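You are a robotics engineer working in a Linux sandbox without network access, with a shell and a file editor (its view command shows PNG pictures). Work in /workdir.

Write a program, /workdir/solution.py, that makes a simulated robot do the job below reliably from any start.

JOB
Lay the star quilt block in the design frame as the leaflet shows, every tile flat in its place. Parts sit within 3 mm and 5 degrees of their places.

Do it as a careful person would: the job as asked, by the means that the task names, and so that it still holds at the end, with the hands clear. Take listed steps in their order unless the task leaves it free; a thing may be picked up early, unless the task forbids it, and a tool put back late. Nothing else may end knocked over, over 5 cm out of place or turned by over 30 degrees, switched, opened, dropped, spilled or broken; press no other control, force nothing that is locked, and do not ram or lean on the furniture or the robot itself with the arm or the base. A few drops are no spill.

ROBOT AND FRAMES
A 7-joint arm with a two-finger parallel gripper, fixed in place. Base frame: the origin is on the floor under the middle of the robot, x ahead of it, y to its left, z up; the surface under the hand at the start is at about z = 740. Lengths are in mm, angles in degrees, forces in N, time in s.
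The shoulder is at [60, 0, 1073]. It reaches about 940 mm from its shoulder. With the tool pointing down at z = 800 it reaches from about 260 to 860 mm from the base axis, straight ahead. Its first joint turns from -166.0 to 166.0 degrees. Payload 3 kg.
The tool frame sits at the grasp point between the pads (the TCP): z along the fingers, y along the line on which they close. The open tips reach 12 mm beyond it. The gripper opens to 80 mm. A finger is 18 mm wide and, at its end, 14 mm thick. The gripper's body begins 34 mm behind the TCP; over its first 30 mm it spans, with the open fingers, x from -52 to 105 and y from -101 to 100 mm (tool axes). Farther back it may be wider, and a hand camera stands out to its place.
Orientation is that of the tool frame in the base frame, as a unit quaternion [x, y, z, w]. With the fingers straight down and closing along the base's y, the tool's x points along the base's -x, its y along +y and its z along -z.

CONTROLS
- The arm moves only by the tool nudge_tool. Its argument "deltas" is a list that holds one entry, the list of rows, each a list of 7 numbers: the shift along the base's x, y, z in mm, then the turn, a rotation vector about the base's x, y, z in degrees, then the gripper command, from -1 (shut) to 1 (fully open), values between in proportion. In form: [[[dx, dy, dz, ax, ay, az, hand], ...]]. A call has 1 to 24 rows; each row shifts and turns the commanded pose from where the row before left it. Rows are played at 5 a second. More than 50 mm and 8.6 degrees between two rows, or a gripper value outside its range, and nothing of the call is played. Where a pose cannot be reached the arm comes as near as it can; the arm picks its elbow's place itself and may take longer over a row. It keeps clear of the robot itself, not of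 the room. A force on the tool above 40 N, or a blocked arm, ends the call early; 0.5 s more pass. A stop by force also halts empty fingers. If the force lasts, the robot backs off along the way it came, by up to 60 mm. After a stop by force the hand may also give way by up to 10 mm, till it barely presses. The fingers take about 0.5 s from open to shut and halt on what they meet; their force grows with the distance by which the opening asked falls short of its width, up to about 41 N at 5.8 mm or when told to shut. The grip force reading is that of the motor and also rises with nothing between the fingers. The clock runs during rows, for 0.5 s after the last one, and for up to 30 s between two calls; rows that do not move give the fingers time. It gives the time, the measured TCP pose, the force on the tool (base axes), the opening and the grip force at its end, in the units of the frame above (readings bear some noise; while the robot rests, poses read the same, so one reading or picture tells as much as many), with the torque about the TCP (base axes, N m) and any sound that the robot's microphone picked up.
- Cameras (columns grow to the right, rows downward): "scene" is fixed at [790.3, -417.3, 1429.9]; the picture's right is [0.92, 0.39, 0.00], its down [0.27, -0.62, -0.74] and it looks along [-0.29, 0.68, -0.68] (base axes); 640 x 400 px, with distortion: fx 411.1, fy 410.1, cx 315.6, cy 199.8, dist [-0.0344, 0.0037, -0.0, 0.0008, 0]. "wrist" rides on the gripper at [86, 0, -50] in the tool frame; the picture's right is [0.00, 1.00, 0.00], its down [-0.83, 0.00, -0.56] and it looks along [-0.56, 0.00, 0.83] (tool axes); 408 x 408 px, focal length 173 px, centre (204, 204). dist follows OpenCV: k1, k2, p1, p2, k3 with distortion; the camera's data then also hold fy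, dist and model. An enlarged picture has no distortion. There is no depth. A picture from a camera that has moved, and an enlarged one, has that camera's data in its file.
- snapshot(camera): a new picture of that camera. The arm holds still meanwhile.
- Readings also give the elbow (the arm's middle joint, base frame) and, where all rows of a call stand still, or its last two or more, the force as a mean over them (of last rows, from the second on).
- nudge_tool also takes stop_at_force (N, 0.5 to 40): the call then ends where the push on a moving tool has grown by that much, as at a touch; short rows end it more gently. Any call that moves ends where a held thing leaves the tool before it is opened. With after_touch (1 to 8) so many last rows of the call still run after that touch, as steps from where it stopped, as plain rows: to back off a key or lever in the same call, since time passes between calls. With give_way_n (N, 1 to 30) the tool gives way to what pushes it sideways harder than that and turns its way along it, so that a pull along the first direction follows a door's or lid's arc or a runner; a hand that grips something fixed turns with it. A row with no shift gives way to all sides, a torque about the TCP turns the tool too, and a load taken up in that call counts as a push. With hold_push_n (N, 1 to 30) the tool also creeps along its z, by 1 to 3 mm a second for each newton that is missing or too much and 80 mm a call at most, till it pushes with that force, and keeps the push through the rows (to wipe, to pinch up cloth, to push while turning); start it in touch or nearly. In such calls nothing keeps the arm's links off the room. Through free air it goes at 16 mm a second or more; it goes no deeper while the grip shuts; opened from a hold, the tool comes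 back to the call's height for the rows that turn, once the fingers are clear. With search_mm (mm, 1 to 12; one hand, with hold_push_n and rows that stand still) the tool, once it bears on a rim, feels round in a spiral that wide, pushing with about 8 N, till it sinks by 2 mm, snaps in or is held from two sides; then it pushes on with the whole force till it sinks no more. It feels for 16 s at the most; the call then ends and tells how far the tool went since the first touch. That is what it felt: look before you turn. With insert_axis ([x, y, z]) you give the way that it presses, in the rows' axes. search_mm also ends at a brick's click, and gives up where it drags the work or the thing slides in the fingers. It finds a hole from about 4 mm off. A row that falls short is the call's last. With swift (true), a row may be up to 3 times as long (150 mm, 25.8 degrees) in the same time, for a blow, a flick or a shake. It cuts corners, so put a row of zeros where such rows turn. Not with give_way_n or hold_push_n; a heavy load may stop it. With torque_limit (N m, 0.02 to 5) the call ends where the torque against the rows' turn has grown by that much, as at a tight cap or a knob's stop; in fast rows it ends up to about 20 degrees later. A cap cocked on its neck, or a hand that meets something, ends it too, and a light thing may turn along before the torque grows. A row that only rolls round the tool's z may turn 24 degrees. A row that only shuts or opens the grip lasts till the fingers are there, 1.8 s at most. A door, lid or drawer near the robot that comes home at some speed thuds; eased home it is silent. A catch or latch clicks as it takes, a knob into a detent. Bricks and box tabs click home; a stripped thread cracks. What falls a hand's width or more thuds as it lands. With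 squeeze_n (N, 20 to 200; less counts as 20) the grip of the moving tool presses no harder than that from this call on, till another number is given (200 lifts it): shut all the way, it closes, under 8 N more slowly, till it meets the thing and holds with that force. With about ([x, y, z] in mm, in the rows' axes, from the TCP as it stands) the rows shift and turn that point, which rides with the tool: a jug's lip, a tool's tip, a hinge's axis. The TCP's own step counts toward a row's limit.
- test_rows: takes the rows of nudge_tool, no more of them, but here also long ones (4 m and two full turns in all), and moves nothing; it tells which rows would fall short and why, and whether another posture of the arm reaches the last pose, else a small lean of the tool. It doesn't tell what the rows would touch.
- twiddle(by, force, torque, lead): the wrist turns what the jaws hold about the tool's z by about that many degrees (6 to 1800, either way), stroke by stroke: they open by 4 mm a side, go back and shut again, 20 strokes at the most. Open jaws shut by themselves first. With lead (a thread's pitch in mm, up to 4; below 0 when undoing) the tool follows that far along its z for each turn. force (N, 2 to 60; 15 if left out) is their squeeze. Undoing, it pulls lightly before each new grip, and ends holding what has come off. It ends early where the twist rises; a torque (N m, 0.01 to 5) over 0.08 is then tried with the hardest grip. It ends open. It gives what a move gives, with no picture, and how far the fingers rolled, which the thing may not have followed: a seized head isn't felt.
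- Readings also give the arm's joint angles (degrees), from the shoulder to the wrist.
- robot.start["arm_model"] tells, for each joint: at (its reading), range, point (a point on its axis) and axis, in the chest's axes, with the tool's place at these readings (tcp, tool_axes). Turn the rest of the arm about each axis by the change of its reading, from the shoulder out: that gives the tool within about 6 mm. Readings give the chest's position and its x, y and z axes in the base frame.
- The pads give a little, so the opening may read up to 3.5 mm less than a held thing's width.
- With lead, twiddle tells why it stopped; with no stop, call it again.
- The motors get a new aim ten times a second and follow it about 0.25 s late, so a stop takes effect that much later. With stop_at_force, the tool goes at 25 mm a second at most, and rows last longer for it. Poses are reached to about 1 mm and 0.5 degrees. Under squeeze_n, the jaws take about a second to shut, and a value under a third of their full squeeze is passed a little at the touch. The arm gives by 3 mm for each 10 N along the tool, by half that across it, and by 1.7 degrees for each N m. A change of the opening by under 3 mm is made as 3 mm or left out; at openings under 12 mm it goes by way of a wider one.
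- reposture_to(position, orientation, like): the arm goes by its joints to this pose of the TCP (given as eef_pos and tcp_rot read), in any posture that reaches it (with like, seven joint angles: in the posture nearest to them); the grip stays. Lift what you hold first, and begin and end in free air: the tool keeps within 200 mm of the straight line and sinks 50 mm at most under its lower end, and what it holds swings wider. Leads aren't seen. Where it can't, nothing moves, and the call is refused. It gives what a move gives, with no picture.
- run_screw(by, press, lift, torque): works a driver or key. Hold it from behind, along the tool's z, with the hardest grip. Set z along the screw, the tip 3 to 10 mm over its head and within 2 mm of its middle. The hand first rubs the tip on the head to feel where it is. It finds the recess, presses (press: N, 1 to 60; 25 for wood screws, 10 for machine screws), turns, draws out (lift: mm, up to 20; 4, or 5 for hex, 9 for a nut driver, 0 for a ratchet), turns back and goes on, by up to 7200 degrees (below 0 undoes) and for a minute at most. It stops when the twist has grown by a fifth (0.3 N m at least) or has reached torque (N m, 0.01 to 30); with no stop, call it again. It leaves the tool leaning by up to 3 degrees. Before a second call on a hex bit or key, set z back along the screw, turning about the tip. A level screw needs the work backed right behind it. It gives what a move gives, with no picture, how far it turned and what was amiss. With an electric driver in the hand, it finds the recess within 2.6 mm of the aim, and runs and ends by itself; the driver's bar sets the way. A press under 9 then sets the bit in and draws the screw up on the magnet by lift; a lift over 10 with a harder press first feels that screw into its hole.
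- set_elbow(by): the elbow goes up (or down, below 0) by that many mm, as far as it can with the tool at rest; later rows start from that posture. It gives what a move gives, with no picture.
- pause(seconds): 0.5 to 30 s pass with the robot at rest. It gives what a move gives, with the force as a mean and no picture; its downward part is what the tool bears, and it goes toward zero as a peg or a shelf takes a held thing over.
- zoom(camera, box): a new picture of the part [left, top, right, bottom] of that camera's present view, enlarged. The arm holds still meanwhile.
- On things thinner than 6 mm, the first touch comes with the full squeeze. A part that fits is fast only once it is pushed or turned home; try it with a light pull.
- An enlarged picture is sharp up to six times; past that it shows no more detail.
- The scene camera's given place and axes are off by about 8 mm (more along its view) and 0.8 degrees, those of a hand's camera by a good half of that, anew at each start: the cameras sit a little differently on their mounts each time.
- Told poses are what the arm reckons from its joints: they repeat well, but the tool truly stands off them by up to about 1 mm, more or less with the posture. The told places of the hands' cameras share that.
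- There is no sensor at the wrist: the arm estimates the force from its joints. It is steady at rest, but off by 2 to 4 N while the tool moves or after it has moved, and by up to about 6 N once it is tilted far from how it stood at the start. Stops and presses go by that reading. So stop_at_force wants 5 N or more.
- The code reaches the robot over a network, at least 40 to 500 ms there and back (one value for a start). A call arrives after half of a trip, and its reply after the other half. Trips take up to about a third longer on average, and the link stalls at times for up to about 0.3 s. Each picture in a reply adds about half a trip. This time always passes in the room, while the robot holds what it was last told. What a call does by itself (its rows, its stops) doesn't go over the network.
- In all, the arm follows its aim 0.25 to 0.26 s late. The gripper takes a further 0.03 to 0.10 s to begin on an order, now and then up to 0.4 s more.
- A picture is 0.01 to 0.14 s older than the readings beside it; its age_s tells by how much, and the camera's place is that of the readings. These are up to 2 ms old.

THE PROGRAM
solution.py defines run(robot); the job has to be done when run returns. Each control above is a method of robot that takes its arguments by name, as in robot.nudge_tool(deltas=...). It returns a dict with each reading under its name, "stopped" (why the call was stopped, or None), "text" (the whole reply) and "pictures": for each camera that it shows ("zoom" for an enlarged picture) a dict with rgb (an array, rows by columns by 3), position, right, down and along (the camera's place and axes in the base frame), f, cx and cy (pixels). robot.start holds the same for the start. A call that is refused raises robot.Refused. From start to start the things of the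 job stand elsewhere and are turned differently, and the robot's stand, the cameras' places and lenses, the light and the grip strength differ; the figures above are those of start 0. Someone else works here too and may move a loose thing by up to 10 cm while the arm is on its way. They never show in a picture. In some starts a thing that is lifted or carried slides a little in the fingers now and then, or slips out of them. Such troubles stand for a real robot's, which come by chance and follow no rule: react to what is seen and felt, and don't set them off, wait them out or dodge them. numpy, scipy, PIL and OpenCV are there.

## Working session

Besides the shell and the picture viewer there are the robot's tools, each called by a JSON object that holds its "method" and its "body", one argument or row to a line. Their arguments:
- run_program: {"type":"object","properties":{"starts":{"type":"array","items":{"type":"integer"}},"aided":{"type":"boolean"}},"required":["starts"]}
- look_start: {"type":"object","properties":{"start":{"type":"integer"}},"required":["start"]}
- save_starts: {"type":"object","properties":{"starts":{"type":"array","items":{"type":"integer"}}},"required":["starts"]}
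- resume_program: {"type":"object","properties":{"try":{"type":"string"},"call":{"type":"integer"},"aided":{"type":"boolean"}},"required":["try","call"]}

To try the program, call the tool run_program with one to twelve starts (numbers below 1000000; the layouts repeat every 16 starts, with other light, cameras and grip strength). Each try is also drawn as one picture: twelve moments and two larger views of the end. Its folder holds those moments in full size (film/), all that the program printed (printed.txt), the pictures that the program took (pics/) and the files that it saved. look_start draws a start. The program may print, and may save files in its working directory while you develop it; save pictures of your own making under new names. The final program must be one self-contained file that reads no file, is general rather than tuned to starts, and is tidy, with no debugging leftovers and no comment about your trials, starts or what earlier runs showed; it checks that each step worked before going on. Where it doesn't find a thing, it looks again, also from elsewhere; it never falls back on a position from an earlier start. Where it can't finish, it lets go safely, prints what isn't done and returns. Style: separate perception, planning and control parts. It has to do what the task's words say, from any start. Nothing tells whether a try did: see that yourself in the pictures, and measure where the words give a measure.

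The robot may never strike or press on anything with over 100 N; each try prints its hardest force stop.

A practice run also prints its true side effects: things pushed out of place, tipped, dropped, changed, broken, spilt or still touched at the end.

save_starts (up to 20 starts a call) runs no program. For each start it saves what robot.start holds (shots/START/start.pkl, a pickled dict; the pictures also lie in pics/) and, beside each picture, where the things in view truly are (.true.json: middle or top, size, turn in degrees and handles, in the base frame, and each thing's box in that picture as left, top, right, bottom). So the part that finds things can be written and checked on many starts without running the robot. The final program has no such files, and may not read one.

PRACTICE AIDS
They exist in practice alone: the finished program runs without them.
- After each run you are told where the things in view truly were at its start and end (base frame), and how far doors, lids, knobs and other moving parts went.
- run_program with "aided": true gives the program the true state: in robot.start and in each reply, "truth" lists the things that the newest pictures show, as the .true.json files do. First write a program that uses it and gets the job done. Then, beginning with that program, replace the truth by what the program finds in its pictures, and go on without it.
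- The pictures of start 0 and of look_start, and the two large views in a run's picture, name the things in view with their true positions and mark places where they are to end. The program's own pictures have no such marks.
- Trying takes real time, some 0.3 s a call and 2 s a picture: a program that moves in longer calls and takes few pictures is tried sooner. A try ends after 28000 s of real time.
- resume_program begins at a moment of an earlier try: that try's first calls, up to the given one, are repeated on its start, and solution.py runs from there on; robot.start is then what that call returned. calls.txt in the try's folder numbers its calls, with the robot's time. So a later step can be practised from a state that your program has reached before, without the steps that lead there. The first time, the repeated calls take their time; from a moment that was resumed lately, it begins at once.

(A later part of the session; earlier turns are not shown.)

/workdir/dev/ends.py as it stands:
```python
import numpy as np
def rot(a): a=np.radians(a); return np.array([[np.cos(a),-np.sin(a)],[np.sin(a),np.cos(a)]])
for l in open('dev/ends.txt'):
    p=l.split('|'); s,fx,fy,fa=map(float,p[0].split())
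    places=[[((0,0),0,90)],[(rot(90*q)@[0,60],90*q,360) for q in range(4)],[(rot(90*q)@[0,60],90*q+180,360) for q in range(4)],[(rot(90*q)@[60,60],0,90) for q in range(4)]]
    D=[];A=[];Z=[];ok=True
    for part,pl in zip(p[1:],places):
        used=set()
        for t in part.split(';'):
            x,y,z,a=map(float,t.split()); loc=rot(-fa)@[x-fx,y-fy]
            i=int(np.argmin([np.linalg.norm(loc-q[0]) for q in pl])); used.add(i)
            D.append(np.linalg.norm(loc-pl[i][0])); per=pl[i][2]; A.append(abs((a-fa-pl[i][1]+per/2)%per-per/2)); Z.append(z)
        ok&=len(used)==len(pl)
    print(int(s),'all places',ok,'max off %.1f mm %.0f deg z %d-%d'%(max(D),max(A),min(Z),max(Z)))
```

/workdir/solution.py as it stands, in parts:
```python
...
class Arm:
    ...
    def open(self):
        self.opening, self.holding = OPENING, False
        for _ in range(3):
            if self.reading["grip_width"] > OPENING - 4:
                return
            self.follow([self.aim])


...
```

{"method": "run_program", "body": {
  "starts": [324,325,326,327,328,329,330,331,332,333,334,335]
}}

```text
start 324: the program ran to its end; ended at 467 s after 304 calls; force stops 0; side effects: none; picture: runs/019_start324/film.png
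truly, at the start (base frame, mm): design frame middle [594.0, 468.0, 748.0], turned -135.0 degrees; yellow square tile middle [853.0, 159.0, 751.0], turned 49.0 degrees; red triangle tile middle [318.0, 736.0, 751.0], turned 72.0 degrees; red triangle tile middle [678.0, 268.0, 751.0], turned -126.0 degrees; red triangle tile middle [235.0, 818.0, 751.0], turned -21.0 degrees; red triangle tile middle [737.0, 359.0, 751.0], turned -98.0 degrees; cream triangle tile middle [523.0, 266.0, 751.0], turned -14.0 degrees; cream triangle tile middle [442.0, 379.0, 751.0], turned 53.0 degrees; cream triangle tile middle [253.0, 657.0, 751.0], turned 152.0 degrees; cream triangle tile middle [133.0, 738.0, 751.0], turned 128.0 degrees; blue square tile middle [457.0, 724.0, 751.0], turned 64.0 degrees; blue square tile middle [835.0, 317.0, 751.0], turned 100.0 degrees; blue square tile middle [337.0, 505.0, 751.0], turned 47.0 degrees; blue square tile middle [732.0, 170.0, 751.0], turned 67.0 degrees
truly, at the end (base frame, mm): design frame middle [594.0, 468.0, 748.0], turned -135.0 degrees; yellow square tile middle [594.0, 468.0, 760.0], turned 45.0 degrees; red triangle tile middle [552.0, 510.0, 760.0], turned 45.0 degrees; red triangle tile middle [551.0, 427.0, 760.0], turned 135.0 degrees; red triangle tile middle [637.0, 511.0, 761.0], turned -45.0 degrees; red triangle tile middle [636.0, 425.0, 761.0], turned -135.0 degrees; cream triangle tile middle [637.0, 511.0, 760.0], turned 135.0 degrees; cream triangle tile middle [550.0, 426.0, 761.0], turned -45.0 degrees; cream triangle tile middle [636.0, 424.0, 761.0], turned 45.0 degrees; cream triangle tile middle [551.0, 511.0, 760.0], turned -136.0 degrees; blue square tile middle [509.0, 469.0, 761.0], turned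 45.0 degrees; blue square tile middle [594.0, 383.0, 761.0], turned 45.0 degrees; blue square tile middle [678.0, 468.0, 761.0], turned 45.0 degrees; blue square tile middle [594.0, 553.0, 761.0], turned 45.0 degrees
The star quilt block is laid.

start 325: the program ran to its end; ended at 447 s after 311 calls; force stops 0; side effects: none; picture: runs/019_start325/film.png
truly, at the start (base frame, mm): design frame middle [572.0, 533.0, 748.0], turned 30.0 degrees; yellow square tile middle [736.0, 431.0, 751.0], turned 35.0 degrees; red triangle tile middle [407.0, 424.0, 751.0], turned 179.0 degrees; red triangle tile middle [795.0, 157.0, 751.0], turned 112.0 degrees; red triangle tile middle [318.0, 705.0, 751.0], turned 109.0 degrees; red triangle tile middle [926.0, 113.0, 751.0], turned 25.0 degrees; cream triangle tile middle [704.0, 208.0, 751.0], turned 81.0 degrees; cream triangle tile middle [410.0, 650.0, 751.0], turned -106.0 degrees; cream triangle tile middle [483.0, 356.0, 751.0], turned 140.0 degrees; cream triangle tile middle [188.0, 708.0, 751.0], turned -57.0 degrees; blue square tile middle [457.0, 738.0, 751.0], turned 134.0 degrees; blue square tile middle [780.0, 282.0, 751.0], turned 121.0 degrees; blue square tile middle [296.0, 514.0, 751.0], turned 170.0 degrees; blue square tile middle [663.0, 304.0, 751.0], turned 149.0 degrees
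truly, at the end (base frame, mm): design frame middle [572.0, 533.0, 748.0], turned 30.0 degrees; yellow square tile middle [572.0, 534.0, 760.0], turned 29.0 degrees; red triangle tile middle [624.0, 563.0, 761.0], turned -61.0 degrees; red triangle tile middle [521.0, 503.0, 761.0], turned 120.0 degrees; red triangle tile middle [601.0, 481.0, 760.0], turned -151.0 degrees; red triangle tile middle [543.0, 585.0, 760.0], turned 30.0 degrees; cream triangle tile middle [602.0, 480.0, 760.0], turned 29.0 degrees; cream triangle tile middle [520.0, 504.0, 761.0], turned -60.0 degrees; cream triangle tile middle [625.0, 563.0, 761.0], turned 119.0 degrees; cream triangle tile middle [543.0, 585.0, 761.0], turned -150.0 degrees; blue square tile middle [490.0, 557.0, 761.0], turned 120.0 degrees; blue square tile middle [550.0, 452.0, 761.0], turned 120.0 degrees; blue square tile middle [595.0, 616.0, 761.0], turned -61.0 degrees; blue square tile middle [653.0, 510.0, 761.0], turned 119.0 degrees
The star quilt block is laid.

start 326: the program ran to its end; ended at 382 s after 314 calls; force stops 0; side effects: none; picture: runs/019_start326/film.png
truly, at the start (base frame, mm): design frame middle [613.0, 418.0, 748.0], turned -35.0 degrees; yellow square tile middle [838.0, 290.0, 751.0], turned -4.0 degrees; red triangle tile middle [350.0, 388.0, 751.0], turned 166.0 degrees; red triangle tile middle [819.0, 55.0, 751.0], turned -144.0 degrees; red triangle tile middle [302.0, 726.0, 751.0], turned -161.0 degrees; red triangle tile middle [738.0, 208.0, 751.0], turned 117.0 degrees; cream triangle tile middle [660.0, 117.0, 751.0], turned -62.0 degrees; cream triangle tile middle [513.0, 611.0, 751.0], turned 126.0 degrees; cream triangle tile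 middle [390.0, 644.0, 751.0], turned 110.0 degrees; cream triangle tile middle [284.0, 520.0, 751.0], turned 37.0 degrees; blue square tile middle [423.0, 506.0, 751.0], turned 50.0 degrees; blue square tile middle [922.0, 218.0, 751.0], turned 130.0 degrees; blue square tile middle [513.0, 221.0, 751.0], turned -13.0 degrees; blue square tile middle [943.0, 48.0, 751.0], turned -80.0 degrees
truly, at the end (base frame, mm): design frame middle [613.0, 418.0, 748.0], turned -35.0 degrees; yellow square tile middle [613.0, 418.0, 760.0], turned -35.0 degrees; red triangle tile middle [646.0, 467.0, 760.0], turned -35.0 degrees; red triangle tile middle [662.0, 383.0, 760.0], turned -125.0 degrees; red triangle tile middle [579.0, 369.0, 760.0], turned 145.0 degrees; red triangle tile middle [564.0, 452.0, 761.0], turned 55.0 degrees; cream triangle tile middle [579.0, 370.0, 760.0], turned -35.0 degrees; cream triangle tile middle [564.0, 453.0, 760.0], turned -125.0 degrees; cream triangle tile middle [662.0, 383.0, 761.0], turned 55.0 degrees; cream triangle tile middle [647.0, 468.0, 761.0], turned 145.0 degrees; blue square tile middle [598.0, 502.0, 761.0], turned -35.0 degrees; blue square tile middle [529.0, 404.0, 761.0], turned 145.0 degrees; blue square tile middle [696.0, 433.0, 761.0], turned -35.0 degrees; blue square tile middle [627.0, 335.0, 761.0], turned -35.0 degrees
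The star quilt block is laid.

start 327: the program ran to its end; ended at 360 s after 299 calls; force stops 0; side effects: none; picture: runs/019_start327/film.png
truly, at the start (base frame, mm): design frame middle [711.0, 146.0, 748.0], turned -90.0 degrees; yellow square tile middle [675.0, -36.0, 751.0], turned 61.0 degrees; red triangle tile middle [517.0, 262.0, 751.0], turned 26.0 degrees; red triangle tile middle [703.0, -208.0, 751.0], turned -96.0 degrees; red triangle tile middle [604.0, 572.0, 751.0], turned -121.0 degrees; red triangle tile middle [613.0, -210.0, 751.0], turned -23.0 degrees; cream triangle tile middle [527.0, 100.0, 751.0], turned 47.0 degrees; cream triangle tile middle [852.0, 305.0, 751.0], turned -13.0 degrees; cream triangle tile middle [817.0, 420.0, 751.0], turned 89.0 degrees; cream triangle tile middle [649.0, 464.0, 751.0], turned 150.0 degrees; blue square tile middle [691.0, 323.0, 751.0], turned -115.0 degrees; blue square tile middle [825.0, -139.0, 751.0], turned 77.0 degrees; blue square tile middle [549.0, 449.0, 751.0], turned 100.0 degrees; blue square tile middle [797.0, -28.0, 751.0], turned -50.0 degrees
truly, at the end (base frame, mm): design frame middle [711.0, 146.0, 748.0], turned -90.0 degrees; yellow square tile middle [711.0, 145.0, 760.0], turned 90.0 degrees; red triangle tile middle [652.0, 146.0, 761.0], turned 90.0 degrees; red triangle tile middle [771.0, 146.0, 761.0], turned -90.0 degrees; red triangle tile middle [711.0, 86.0, 761.0], turned 180.0 degrees; red triangle tile middle [711.0, 205.0, 760.0], turned -1.0 degrees; cream triangle tile middle [710.0, 85.0, 761.0], turned -1.0 degrees; cream triangle tile middle [652.0, 147.0, 761.0], turned -91.0 degrees; cream triangle tile middle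 [772.0, 145.0, 761.0], turned 90.0 degrees; cream triangle tile middle [712.0, 207.0, 760.0], turned 179.0 degrees; blue square tile middle [770.0, 85.0, 761.0], turned -90.0 degrees; blue square tile middle [651.0, 86.0, 761.0], turned 89.0 degrees; blue square tile middle [651.0, 206.0, 761.0], turned 89.0 degrees; blue square tile middle [771.0, 205.0, 761.0], turned -91.0 degrees
The star quilt block is laid.

start 328: the program ran to its end; ended at 421 s after 311 calls; force stops 0; side effects: none; picture: runs/019_start328/film.png
truly, at the start (base frame, mm): design frame middle [458.0, 552.0, 748.0], turned -44.0 degrees; yellow square tile middle [549.0, 392.0, 751.0], turned -58.0 degrees; red triangle tile middle [239.0, 504.0, 751.0], turned 37.0 degrees; red triangle tile middle [658.0, 494.0, 751.0], turned -83.0 degrees; red triangle tile middle [206.0, 751.0, 751.0], turned -165.0 degrees; red triangle tile middle [617.0, 255.0, 751.0], turned -111.0 degrees; cream triangle tile middle [328.0, 429.0, 751.0], turned 95.0 degrees; cream triangle tile middle [386.0, 726.0, 751.0], turned -170.0 degrees; cream triangle tile middle [327.0, 832.0, 751.0], turned 50.0 degrees; cream triangle tile middle [61.0, 773.0, 751.0], turned 55.0 degrees; blue square tile middle [268.0, 644.0, 751.0], turned -135.0 degrees; blue square tile middle [484.0, 237.0, 751.0], turned 43.0 degrees; blue square tile middle [137.0, 625.0, 751.0], turned -78.0 degrees; blue square tile middle [781.0, 244.0, 751.0], turned 81.0 degrees
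truly, at the end (base frame, mm): design frame middle [458.0, 552.0, 748.0], turned -44.0 degrees; yellow square tile middle [458.0, 551.0, 760.0], turned -44.0 degrees; red triangle tile middle [415.0, 592.0, 760.0], turned 46.0 degrees; red triangle tile middle [499.0, 594.0, 760.0], turned -44.0 degrees; red triangle tile middle [501.0, 511.0, 760.0], turned -134.0 degrees; red triangle tile middle [417.0, 509.0, 760.0], turned 136.0 degrees; cream triangle tile middle [500.0, 595.0, 761.0], turned 136.0 degrees; cream triangle tile middle [414.0, 594.0, 761.0], turned -134.0 degrees; cream triangle tile middle [502.0, 510.0, 760.0], turned 46.0 degrees; cream triangle tile middle [417.0, 509.0, 761.0], turned -44.0 degrees; blue square tile middle [460.0, 467.0, 761.0], turned -134.0 degrees; blue square tile middle [542.0, 553.0, 761.0], turned 46.0 degrees; blue square tile middle [456.0, 637.0, 761.0], turned -44.0 degrees; blue square tile middle [373.0, 551.0, 761.0], turned 46.0 degrees
A cream tile needs another go: it is not where it was seen.
The star quilt block is laid.

start 329: the program ran to its end; ended at 376 s after 302 calls; force stops 0; side effects: none; picture: runs/019_start329/film.png
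truly, at the start (base frame, mm): design frame middle [527.0, 456.0, 748.0], turned -45.0 degrees; yellow square tile middle [650.0, 273.0, 751.0], turned 105.0 degrees; red triangle tile middle [264.0, 481.0, 751.0], turned -149.0 degrees; red triangle tile middle [556.0, 193.0, 751.0], turned 147.0 degrees; red triangle tile middle [329.0, 656.0, 751.0], turned -166.0 degrees; red triangle tile middle [710.0, 87.0, 751.0], turned 106.0 degrees; cream triangle tile middle [498.0, 257.0, 751.0], turned 153.0 degrees; cream triangle tile middle [437.0, 700.0, 751.0], turned 70.0 degrees; cream triangle tile middle [396.0, 369.0, 751.0], turned -48.0 degrees; cream triangle tile middle [129.0, 679.0, 751.0], turned 151.0 degrees; blue square tile middle [229.0, 596.0, 751.0], turned 27.0 degrees; blue square tile middle [808.0, 251.0, 751.0], turned -99.0 degrees; blue square tile middle [189.0, 772.0, 751.0], turned 57.0 degrees; blue square tile middle [714.0, 368.0, 751.0], turned -4.0 degrees
truly, at the end (base frame, mm): design frame middle [527.0, 456.0, 748.0], turned -45.0 degrees; yellow square tile middle [527.0, 456.0, 760.0], turned 135.0 degrees; red triangle tile middle [569.0, 413.0, 760.0], turned -135.0 degrees; red triangle tile middle [485.0, 498.0, 760.0], turned 44.0 degrees; red triangle tile middle [569.0, 499.0, 760.0], turned -45.0 degrees; red triangle tile middle [485.0, 414.0, 760.0], turned 135.0 degrees; cream triangle tile middle [569.0, 499.0, 761.0], turned 135.0 degrees; cream triangle tile middle [570.0, 412.0, 761.0], turned 45.0 degrees; cream triangle tile middle [484.0, 413.0, 760.0], turned -45.0 degrees; cream triangle tile middle [485.0, 498.0, 760.0], turned -136.0 degrees; blue square tile middle [611.0, 456.0, 761.0],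 turned 45.0 degrees; blue square tile middle [527.0, 541.0, 761.0], turned -135.0 degrees; blue square tile middle [443.0, 456.0, 761.0], turned 45.0 degrees; blue square tile middle [526.0, 371.0, 761.0], turned -45.0 degrees
The star quilt block is laid.

start 330: the program ran to its end; ended at 388 s after 295 calls; force stops 0; side effects: none; picture: runs/019_start330/film.png
truly, at the start (base frame, mm): design frame middle [593.0, 422.0, 748.0], turned -63.0 degrees; yellow square tile middle [877.0, 304.0, 751.0], turned -129.0 degrees; red triangle tile middle [413.0, 526.0, 751.0], turned 166.0 degrees; red triangle tile middle [715.0, 246.0, 751.0], turned 13.0 degrees; red triangle tile middle [299.0, 484.0, 751.0], turned 49.0 degrees; red triangle tile middle [817.0, 20.0, 751.0], turned -104.0 degrees; cream triangle tile middle [676.0, 127.0, 751.0], turned 80.0 degrees; cream triangle tile middle [314.0, 599.0, 751.0], turned 111.0 degrees; cream triangle tile middle [428.0, 720.0, 751.0], turned -61.0 degrees; cream triangle tile middle [140.0, 665.0, 751.0], turned -91.0 degrees; blue square tile middle [427.0, 301.0, 751.0], turned -166.0 degrees; blue square tile middle [787.0, 181.0, 751.0], turned -34.0 degrees; blue square tile middle [337.0, 782.0, 751.0], turned -10.0 degrees; blue square tile middle [545.0, 212.0, 751.0], turned -125.0 degrees
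truly, at the end (base frame, mm): design frame middle [593.0, 422.0, 748.0], turned -63.0 degrees; yellow square tile middle [593.0, 421.0, 760.0], turned -153.0 degrees; red triangle tile middle [539.0, 394.0, 760.0], turned 117.0 degrees; red triangle tile middle [565.0, 474.0, 761.0], turned 27.0 degrees; red triangle tile middle [645.0, 449.0, 761.0], turned -63.0 degrees; red triangle tile middle [620.0, 367.0, 760.0], turned -153.0 degrees; cream triangle tile middle [646.0, 449.0, 761.0], turned 117.0 degrees; cream triangle tile middle [620.0, 367.0, 760.0], turned 27.0 degrees; cream triangle tile middle [539.0, 394.0, 760.0], turned -63.0 degrees; cream triangle tile middle [566.0, 475.0, 761.0], turned -153.0 degrees; blue square tile middle [673.0, 395.0, 761.0], turned -153.0 degrees; blue square tile middle [511.0, 448.0, 761.0], turned -63.0 degrees; blue square tile middle [619.0, 503.0, 761.0], turned -63.0 degrees; blue square tile middle [567.0, 341.0, 761.0], turned -153.0 degrees
The star quilt block is laid.

start 331: the program ran to its end; ended at 345 s after 313 calls; force stops 0; side effects: none; picture: runs/019_start331/film.png
truly, at the start (base frame, mm): design frame middle [456.0, 389.0, 748.0], turned -46.0 degrees; yellow square tile middle [597.0, 160.0, 751.0], turned 48.0 degrees; red triangle tile middle [256.0, 332.0, 751.0], turned 18.0 degrees; red triangle tile middle [653.0, 307.0, 751.0], turned -15.0 degrees; red triangle tile middle [116.0, 598.0, 751.0], turned 77.0 degrees; red triangle tile middle [644.0, 0.0, 751.0], turned 88.0 degrees; cream triangle tile middle [494.0, 129.0, 751.0], turned -99.0 degrees; cream triangle tile middle [409.0, 622.0, 751.0], turned -127.0 degrees; cream triangle tile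 middle [5.0, 582.0, 751.0], turned -129.0 degrees; cream triangle tile middle [197.0, 461.0, 751.0], turned 105.0 degrees; blue square tile middle [285.0, 530.0, 751.0], turned 16.0 degrees; blue square tile middle [717.0, 186.0, 751.0], turned -50.0 degrees; blue square tile middle [318.0, 692.0, 751.0], turned -173.0 degrees; blue square tile middle [779.0, 115.0, 751.0], turned -93.0 degrees
truly, at the end (base frame, mm): design frame middle [456.0, 389.0, 748.0], turned -46.0 degrees; yellow square tile middle [456.0, 388.0, 760.0], turned 44.0 degrees; red triangle tile middle [498.0, 345.0, 760.0], turned -136.0 degrees; red triangle tile middle [415.0, 432.0, 760.0], turned 44.0 degrees; red triangle tile middle [500.0, 430.0, 760.0], turned -46.0 degrees; red triangle tile middle [414.0, 347.0, 760.0], turned 134.0 degrees; cream triangle tile middle [414.0, 347.0, 761.0], turned -47.0 degrees; cream triangle tile middle [500.0, 430.0, 761.0], turned 134.0 degrees; cream triangle tile middle [415.0, 432.0, 760.0], turned -136.0 degrees; cream triangle tile middle [498.0, 344.0, 761.0], turned 44.0 degrees; blue square tile middle [541.0, 386.0, 761.0], turned 44.0 degrees; blue square tile middle [458.0, 473.0, 761.0], turned -46.0 degrees; blue square tile middle [372.0, 390.0, 761.0], turned 134.0 degrees; blue square tile middle [455.0, 303.0, 761.0], turned -136.0 degrees; leaflet middle [707.0, 512.0, 873.0], turned -48.0 degrees
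The star quilt block is laid.

start 332: the program ran to its end; ended at 374 s after 293 calls; force stops 0; side effects: none; picture: runs/019_start332/film.png
truly, at the start (base frame, mm): design frame middle [604.0, 275.0, 748.0], turned -48.0 degrees; yellow square tile middle [515.0, 133.0, 751.0], turned -128.0 degrees; red triangle tile middle [397.0, 363.0, 751.0], turned 71.0 degrees; red triangle tile middle [684.0, 129.0, 751.0], turned 141.0 degrees; red triangle tile middle [220.0, 492.0, 751.0], turned -17.0 degrees; red triangle tile middle [860.0, -36.0, 751.0], turned 77.0 degrees; cream triangle tile middle [812.0, 194.0, 751.0], turned -132.0 degrees; cream triangle tile middle [523.0, 520.0, 751.0], turned -124.0 degrees; cream triangle tile middle [426.0, 487.0, 751.0], turned -171.0 degrees; cream triangle tile middle [490.0, 626.0, 751.0], turned -79.0 degrees; blue square tile middle [212.0, 625.0, 751.0], turned 73.0 degrees; blue square tile middle [754.0, 73.0, 751.0], turned -157.0 degrees; blue square tile middle [315.0, 415.0, 751.0], turned 62.0 degrees; blue square tile middle [896.0, 84.0, 751.0], turned 179.0 degrees
truly, at the end (base frame, mm): design frame middle [604.0, 275.0, 748.0], turned -48.0 degrees; yellow square tile middle [604.0, 274.0, 761.0], turned -138.0 degrees; red triangle tile middle [648.0, 315.0, 760.0], turned -48.0 degrees; red triangle tile middle [560.0, 235.0, 761.0], turned 132.0 degrees; red triangle tile middle [564.0, 319.0, 760.0], turned 42.0 degrees; red triangle tile middle [644.0, 231.0, 761.0], turned -138.0 degrees; cream triangle tile middle [564.0, 320.0, 760.0], turned -138.0 degrees; cream triangle tile middle [649.0, 315.0, 761.0], turned 132.0 degrees; cream triangle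 tile middle [643.0, 231.0, 760.0], turned 42.0 degrees; cream triangle tile middle [560.0, 234.0, 761.0], turned -48.0 degrees; blue square tile middle [601.0, 190.0, 761.0], turned 42.0 degrees; blue square tile middle [520.0, 280.0, 761.0], turned -138.0 degrees; blue square tile middle [690.0, 270.0, 761.0], turned 42.0 degrees; blue square tile middle [609.0, 360.0, 761.0], turned -138.0 degrees
The star quilt block is laid.

start 333: the program ran to its end; ended at 437 s after 317 calls; force stops 0; side effects: none; picture: runs/019_start333/film.png
truly, at the start (base frame, mm): design frame middle [398.0, 432.0, 748.0], turned -39.0 degrees; yellow square tile middle [569.0, 283.0, 751.0], turned 32.0 degrees; red triangle tile middle [225.0, 271.0, 751.0], turned -135.0 degrees; red triangle tile middle [711.0, 184.0, 751.0], turned 93.0 degrees; red triangle tile middle [201.0, 711.0, 751.0], turned 13.0 degrees; red triangle tile middle [529.0, 28.0, 751.0], turned -55.0 degrees; cream triangle tile middle [530.0, 158.0, 751.0], turned 59.0 degrees; cream triangle tile middle [279.0, 559.0, 751.0], turned 114.0 degrees; cream triangle tile middle [74.0, 500.0, 751.0], turned -42.0 degrees; cream triangle tile middle [28.0, 732.0, 751.0], turned 43.0 degrees; blue square tile middle [330.0, 193.0, 751.0], turned -113.0 degrees; blue square tile middle [472.0, 235.0, 751.0], turned 162.0 degrees; blue square tile middle [158.0, 613.0, 751.0], turned 171.0 degrees; blue square tile middle [661.0, -49.0, 751.0], turned 121.0 degrees
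truly, at the end (base frame, mm): design frame middle [398.0, 432.0, 748.0], turned -39.0 degrees; yellow square tile middle [398.0, 432.0, 760.0], turned 51.0 degrees; red triangle tile middle [361.0, 385.0, 760.0], turned 140.0 degrees; red triangle tile middle [352.0, 469.0, 760.0], turned 51.0 degrees; red triangle tile middle [444.0, 395.0, 760.0], turned -129.0 degrees; red triangle tile middle [435.0, 479.0, 760.0], turned -39.0 degrees; cream triangle tile middle [444.0, 393.0, 760.0], turned 51.0 degrees; cream triangle tile middle [351.0, 470.0, 760.0], turned -129.0 degrees; cream triangle tile middle [360.0, 385.0, 760.0], turned -39.0 degrees; cream triangle tile middle [436.0, 478.0, 761.0], turned 140.0 degrees; blue square tile middle [481.0, 440.0, 761.0], turned -129.0 degrees; blue square tile middle [389.0, 516.0, 761.0], turned 141.0 degrees; blue square tile middle [407.0, 347.0, 761.0], turned 141.0 degrees; blue square tile middle [314.0, 423.0, 761.0], turned 141.0 degrees; leaflet middle [546.0, 633.0, 873.0], turned -47.0 degrees
A yellow tile needs another go: the tile slipped out of the fingers.
The star quilt block is laid.

start 334: the program ran to its end; ended at 359 s after 289 calls; force stops 0; side effects: none; picture: runs/019_start334/film.png
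truly, at the start (base frame, mm): design frame middle [593.0, 527.0, 748.0], turned -48.0 degrees; yellow square tile middle [566.0, 328.0, 751.0], turned -136.0 degrees; red triangle tile middle [326.0, 558.0, 751.0], turned 86.0 degrees; red triangle tile middle [704.0, 188.0, 751.0], turned 125.0 degrees; red triangle tile middle [232.0, 785.0, 751.0], turned -56.0 degrees; red triangle tile middle [813.0, 103.0, 751.0], turned -128.0 degrees; cream triangle tile middle [452.0, 425.0, 751.0], turned 111.0 degrees; cream triangle tile middle [448.0, 801.0, 751.0], turned -20.0 degrees; cream triangle tile middle [368.0, 722.0, 751.0], turned 149.0 degrees; cream triangle tile middle [150.0, 743.0, 751.0], turned -46.0 degrees; blue square tile middle [471.0, 652.0, 751.0], turned 137.0 degrees; blue square tile middle [753.0, 284.0, 751.0], turned -168.0 degrees; blue square tile middle [267.0, 641.0, 751.0], turned -34.0 degrees; blue square tile middle [700.0, 391.0, 751.0], turned -119.0 degrees
truly, at the end (base frame, mm): design frame middle [593.0, 527.0, 748.0], turned -48.0 degrees; yellow square tile middle [593.0, 528.0, 760.0], turned -138.0 degrees; red triangle tile middle [553.0, 572.0, 760.0], turned 42.0 degrees; red triangle tile middle [550.0, 487.0, 761.0], turned 132.0 degrees; red triangle tile middle [639.0, 567.0, 760.0], turned -49.0 degrees; red triangle tile middle [633.0, 482.0, 760.0], turned -138.0 degrees; cream triangle tile middle [639.0, 567.0, 760.0], turned 132.0 degrees; cream triangle tile middle [548.0, 488.0, 760.0], turned -48.0 degrees; cream triangle tile middle [633.0, 482.0, 760.0], turned 42.0 degrees; cream triangle tile middle [553.0, 572.0, 760.0], turned -138.0 degrees; blue square tile middle [589.0, 443.0, 761.0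], turned 132.0 degrees; blue square tile middle [679.0, 522.0, 761.0], turned -138.0 degrees; blue square tile middle [599.0, 612.0, 761.0], turned -48.0 degrees; blue square tile middle [509.0, 532.0, 761.0], turned -138.0 degrees
The star quilt block is laid.

start 335: the program ran to its end; ended at 338 s after 297 calls; force stops 0; side effects: none; picture: runs/019_start335/film.png
truly, at the start (base frame, mm): design frame middle [522.0, 527.0, 748.0], turned -46.0 degrees; yellow square tile middle [692.0, 446.0, 751.0], turned -32.0 degrees; red triangle tile middle [326.0, 594.0, 751.0], turned -148.0 degrees; red triangle tile middle [584.0, 213.0, 751.0], turned -78.0 degrees; red triangle tile middle [168.0, 803.0, 751.0], turned -114.0 degrees; red triangle tile middle [719.0, 125.0, 751.0], turned 47.0 degrees; cream triangle tile middle [634.0, 331.0, 751.0], turned -58.0 degrees; cream triangle tile middle [455.0, 723.0, 751.0], turned 80.0 degrees; cream triangle tile middle [287.0, 729.0, 751.0], turned -109.0 degrees; cream triangle tile middle [189.0, 650.0, 751.0], turned -79.0 degrees; blue square tile middle [472.0, 330.0, 751.0], turned 71.0 degrees; blue square tile middle [736.0, 347.0, 751.0], turned 41.0 degrees; blue square tile middle [337.0, 807.0, 751.0], turned 127.0 degrees; blue square tile middle [785.0, 227.0, 751.0], turned 78.0 degrees
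truly, at the end (base frame, mm): design frame middle [522.0, 527.0, 748.0], turned -46.0 degrees; yellow square tile middle [522.0, 527.0, 760.0], turned -46.0 degrees; red triangle tile middle [564.0, 484.0, 761.0], turned -136.0 degrees; red triangle tile middle [564.0, 569.0, 760.0], turned -46.0 degrees; red triangle tile middle [480.0, 484.0, 761.0], turned 134.0 degrees; red triangle tile middle [480.0, 570.0, 760.0], turned 44.0 degrees; cream triangle tile middle [566.0, 569.0, 760.0], turned 134.0 degrees; cream triangle tile middle [565.0, 483.0, 761.0], turned 44.0 degrees; cream triangle tile middle [480.0, 570.0, 761.0], turned -136.0 degrees; cream triangle tile middle [479.0, 484.0, 760.0], turned -46.0 degrees; blue square tile middle [607.0, 525.0, 761.0], turned 44.0 degrees; blue square tile middle [438.0, 528.0, 761.0], turned 44.0 degrees; blue square tile middle [521.0, 441.0, 761.0], turned 44.0 degrees; blue square tile middle [524.0, 611.0, 761.0], turned 44.0 degrees
The star quilt block is laid.
```

```bash
cd /workdir && cat >> dev/ends.txt <<'E'
324 594 468 -135 | 594 468 760 45 | 552 510 760 45;551 427 760 135;637 511 761 -45;636 425 761 -135 | 637 511 760 135;550 426 761 -45;636 424 761 45;551 511 760 -136 | 509 469 761 45;594 383 761 45;678 468 761 45;594 553 761 45
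325 572 533 30 | 572 534 760 29 | 624 563 761 -61;521 503 761 120;601 481 760 -151;543 585 760 30 | 602 480 760 29;520 504 761 -60;625 563 761 119;543 585 761 -150 | 490 557 761 120;550 452 761 120;595 616 761 -61;653 510 761 119
326 613 418 -35 | 613 418 760 -35 | 646 467 760 -35;662 383 760 -125;579 369 760 145;564 452 761 55 | 579 370 760 -35;564 453 760 -125;662 383 761 55;647 468 761 145 | 598 502 761 -35;529 404 761 145;696 433 761 -35;627 335 761 -35
327 711 146 -90 | 711 145 760 90 | 652 146 761 90;771 146 761 -90;711 86 761 180;711 205 760 -1 | 710 85 761 -1;652 147 761 -91;772 145 761 90;712 207 760 179 | 770 85 761 -90;651 86 761 89;651 206 761 89;771 205 761 -91
328 458 552 -44 | 458 551 760 -44 | 415 592 760 46;499 594 760 -44;501 511 760 -134;417 509 760 136 | 500 595 761 136;414 594 761 -134;502 510 760 46;417 509 761 -44 | 460 467 761 -134;542 553 761 46;456 637 761 -44;373 551 761 46
329 527 456 -45 | 527 456 760 135 | 569 413 760 -135;485 498 760 44;569 499 760 -45;485 414 760 135 | 569 499 761 135;570 412 761 45;484 413 760 -45;485 498 760 -136 | 611 456 761 45;527 541 761 -135;443 456 761 45;526 371 761 -45
330 593 422 -63 | 593 421 760 -153 | 539 394 760 117;565 474 761 27;645 449 761 -63;620 367 760 -153 | 646 449 761 117;620 367 760 27;539 394 760 -63;566 475 761 -153 | 673 395 761 -153;511 448 761 -63;619 503 761 -63;567 341 761 -153
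331 456 389 -46 | 456 388 760 44 | 498 345 760 -136;415 432 760 44;500 430 760 -46;414 347 760 134 | 414 347 761 -47;500 430 761 134;415 432 760 -136;498 344 761 44 | 541 386 761 44;458 473 761 -46;372 390 761 134;455 303 761 -136
332 604 275 -48 | 604 274 761 -138 | 648 315 760 -48;560 235 761 132;564 319 760 42;644 231 761 -138 | 564 320 760 -138;649 315 761 132;643 231 760 42;560 234 761 -48 | 601 190 761 42;520 280 761 -138;690 270 761 42;609 360 761 -138
333 398 432 -39 | 398 432 760 51 | 361 385 760 140;352 469 760 51;444 395 760 -129;435 479 760 -39 | 444 393 760 51;351 470 760 -129;360 385 760 -39;436 478 761 140 | 481 440 761 -129;389 516 761 141;407 347 761 141;314 423 761 141
334 593 527 -48 | 593 528 760 -138 | 553 572 760 42;550 487 761 132;639 567 760 -49;633 482 760 -138 | 639 567 760 132;548 488 760 -48;633 482 760 42;553 572 760 -138 | 589 443 761 132;679 522 761 -138;599 612 761 -48;509 532 761 -138
335 522 527 -46 | 522 527 760 -46 | 564 484 761 -136;564 569 760 -46;480 484 761 134;480 570 760 44 | 566 569 760 134;565 483 761 44;480 570 761 -136;479 484 760 -46 | 607 525 761 44;438 528 761 44;521 441 761 44;524 611 761 44
E
python3 dev/ends.py | tail -12; echo; cat runs/01[789]_*/printed.txt | sed 's/^A [a-z]* tile needs another go: //' | sort | uniq -c; grep -l "slipped out" runs/01[789]_*/printed.txt | wc -l; grep -l "another go" runs/01[789]_*/printed.txt | wc -l; for r in runs/01[789]_*; do cmp -s $r/solution.py solution.py || echo differs $r; done; grep -n "truth\|pickle\|open('" solution.py; tail -16 solution.py; python3 - <<'E'
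from PIL import Image
import glob
W=Image.new('RGB',(260*6,260*4))
for i,s in enumerate(range(312,336)):
    f=sorted(glob.glob(f'/workdir/runs/01[89]_start{s}/pics/*wrist*.png'))
    W.paste(Image.open(f[-1]).convert('RGB').resize((260,260),Image.LANCZOS),(260*(i%6),260*(i//6)))
W.save('/tmp/ends2.png')
E
```

```text
324 all places True max off 1.6 mm 1 deg z 760-761
325 all places True max off 2.0 mm 1 deg z 760-761
326 all places True max off 1.4 mm 0 deg z 760-761
327 all places True max off 1.4 mm 1 deg z 760-761
328 all places True max off 1.7 mm 0 deg z 760-761
329 all places True max off 1.7 mm 1 deg z 760-761
330 all places True max off 1.6 mm 0 deg z 760-761
331 all places True max off 1.9 mm 1 deg z 760-761
332 all places True max off 1.5 mm 0 deg z 760-761
333 all places True max off 1.6 mm 1 deg z 760-761
334 all places True max off 1.6 mm 1 deg z 760-761
335 all places True max off 1.8 mm 0 deg z 760-761

     36 The star quilt block is laid.
      1 it does not seem to lie flat in its place.
      2 it has slid too far in the fingers.
      3 it is not where it was seen.
      1 the fingers did not shut on a knob.
      1 the hand can't bring it to its place as it is held.
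      9 the tile slipped out of the fingers.
7
10
        bearing = bearing_of(arm.aim)
        self.go(tool_pose(polar(430, bearing, TABLE + 260), heading_of(arm.aim)))


def run(robot):
    job = Job(robot)
    for part in (job.run, job.finish):
        try:
            part()
        except (Trouble, robot.Refused) as trouble:
            print(f"Stopped: {trouble}.")
    missing = [slot.kind.name for slot in job.world.slots if not slot.filled]
    if missing or not job.world.slots:
        print("Not done: tiles still to lay:", ", ".join(missing) or "all")
    else:
        print("The star quilt block is laid.")
```

View /tmp/ends2.png

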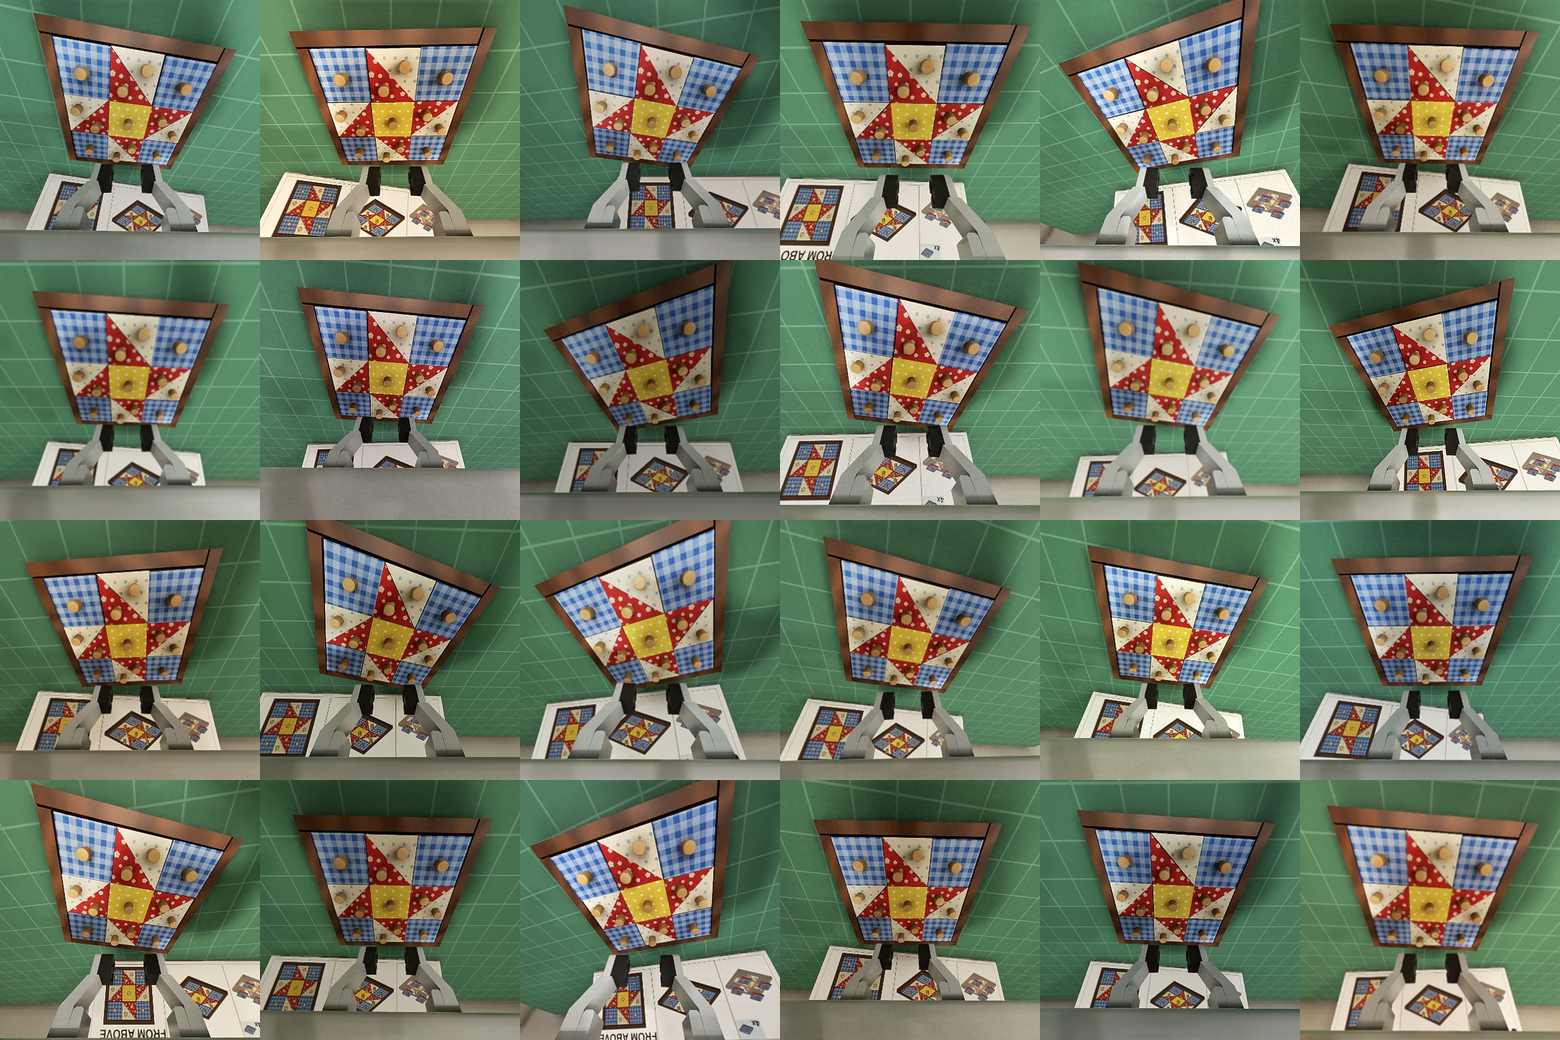

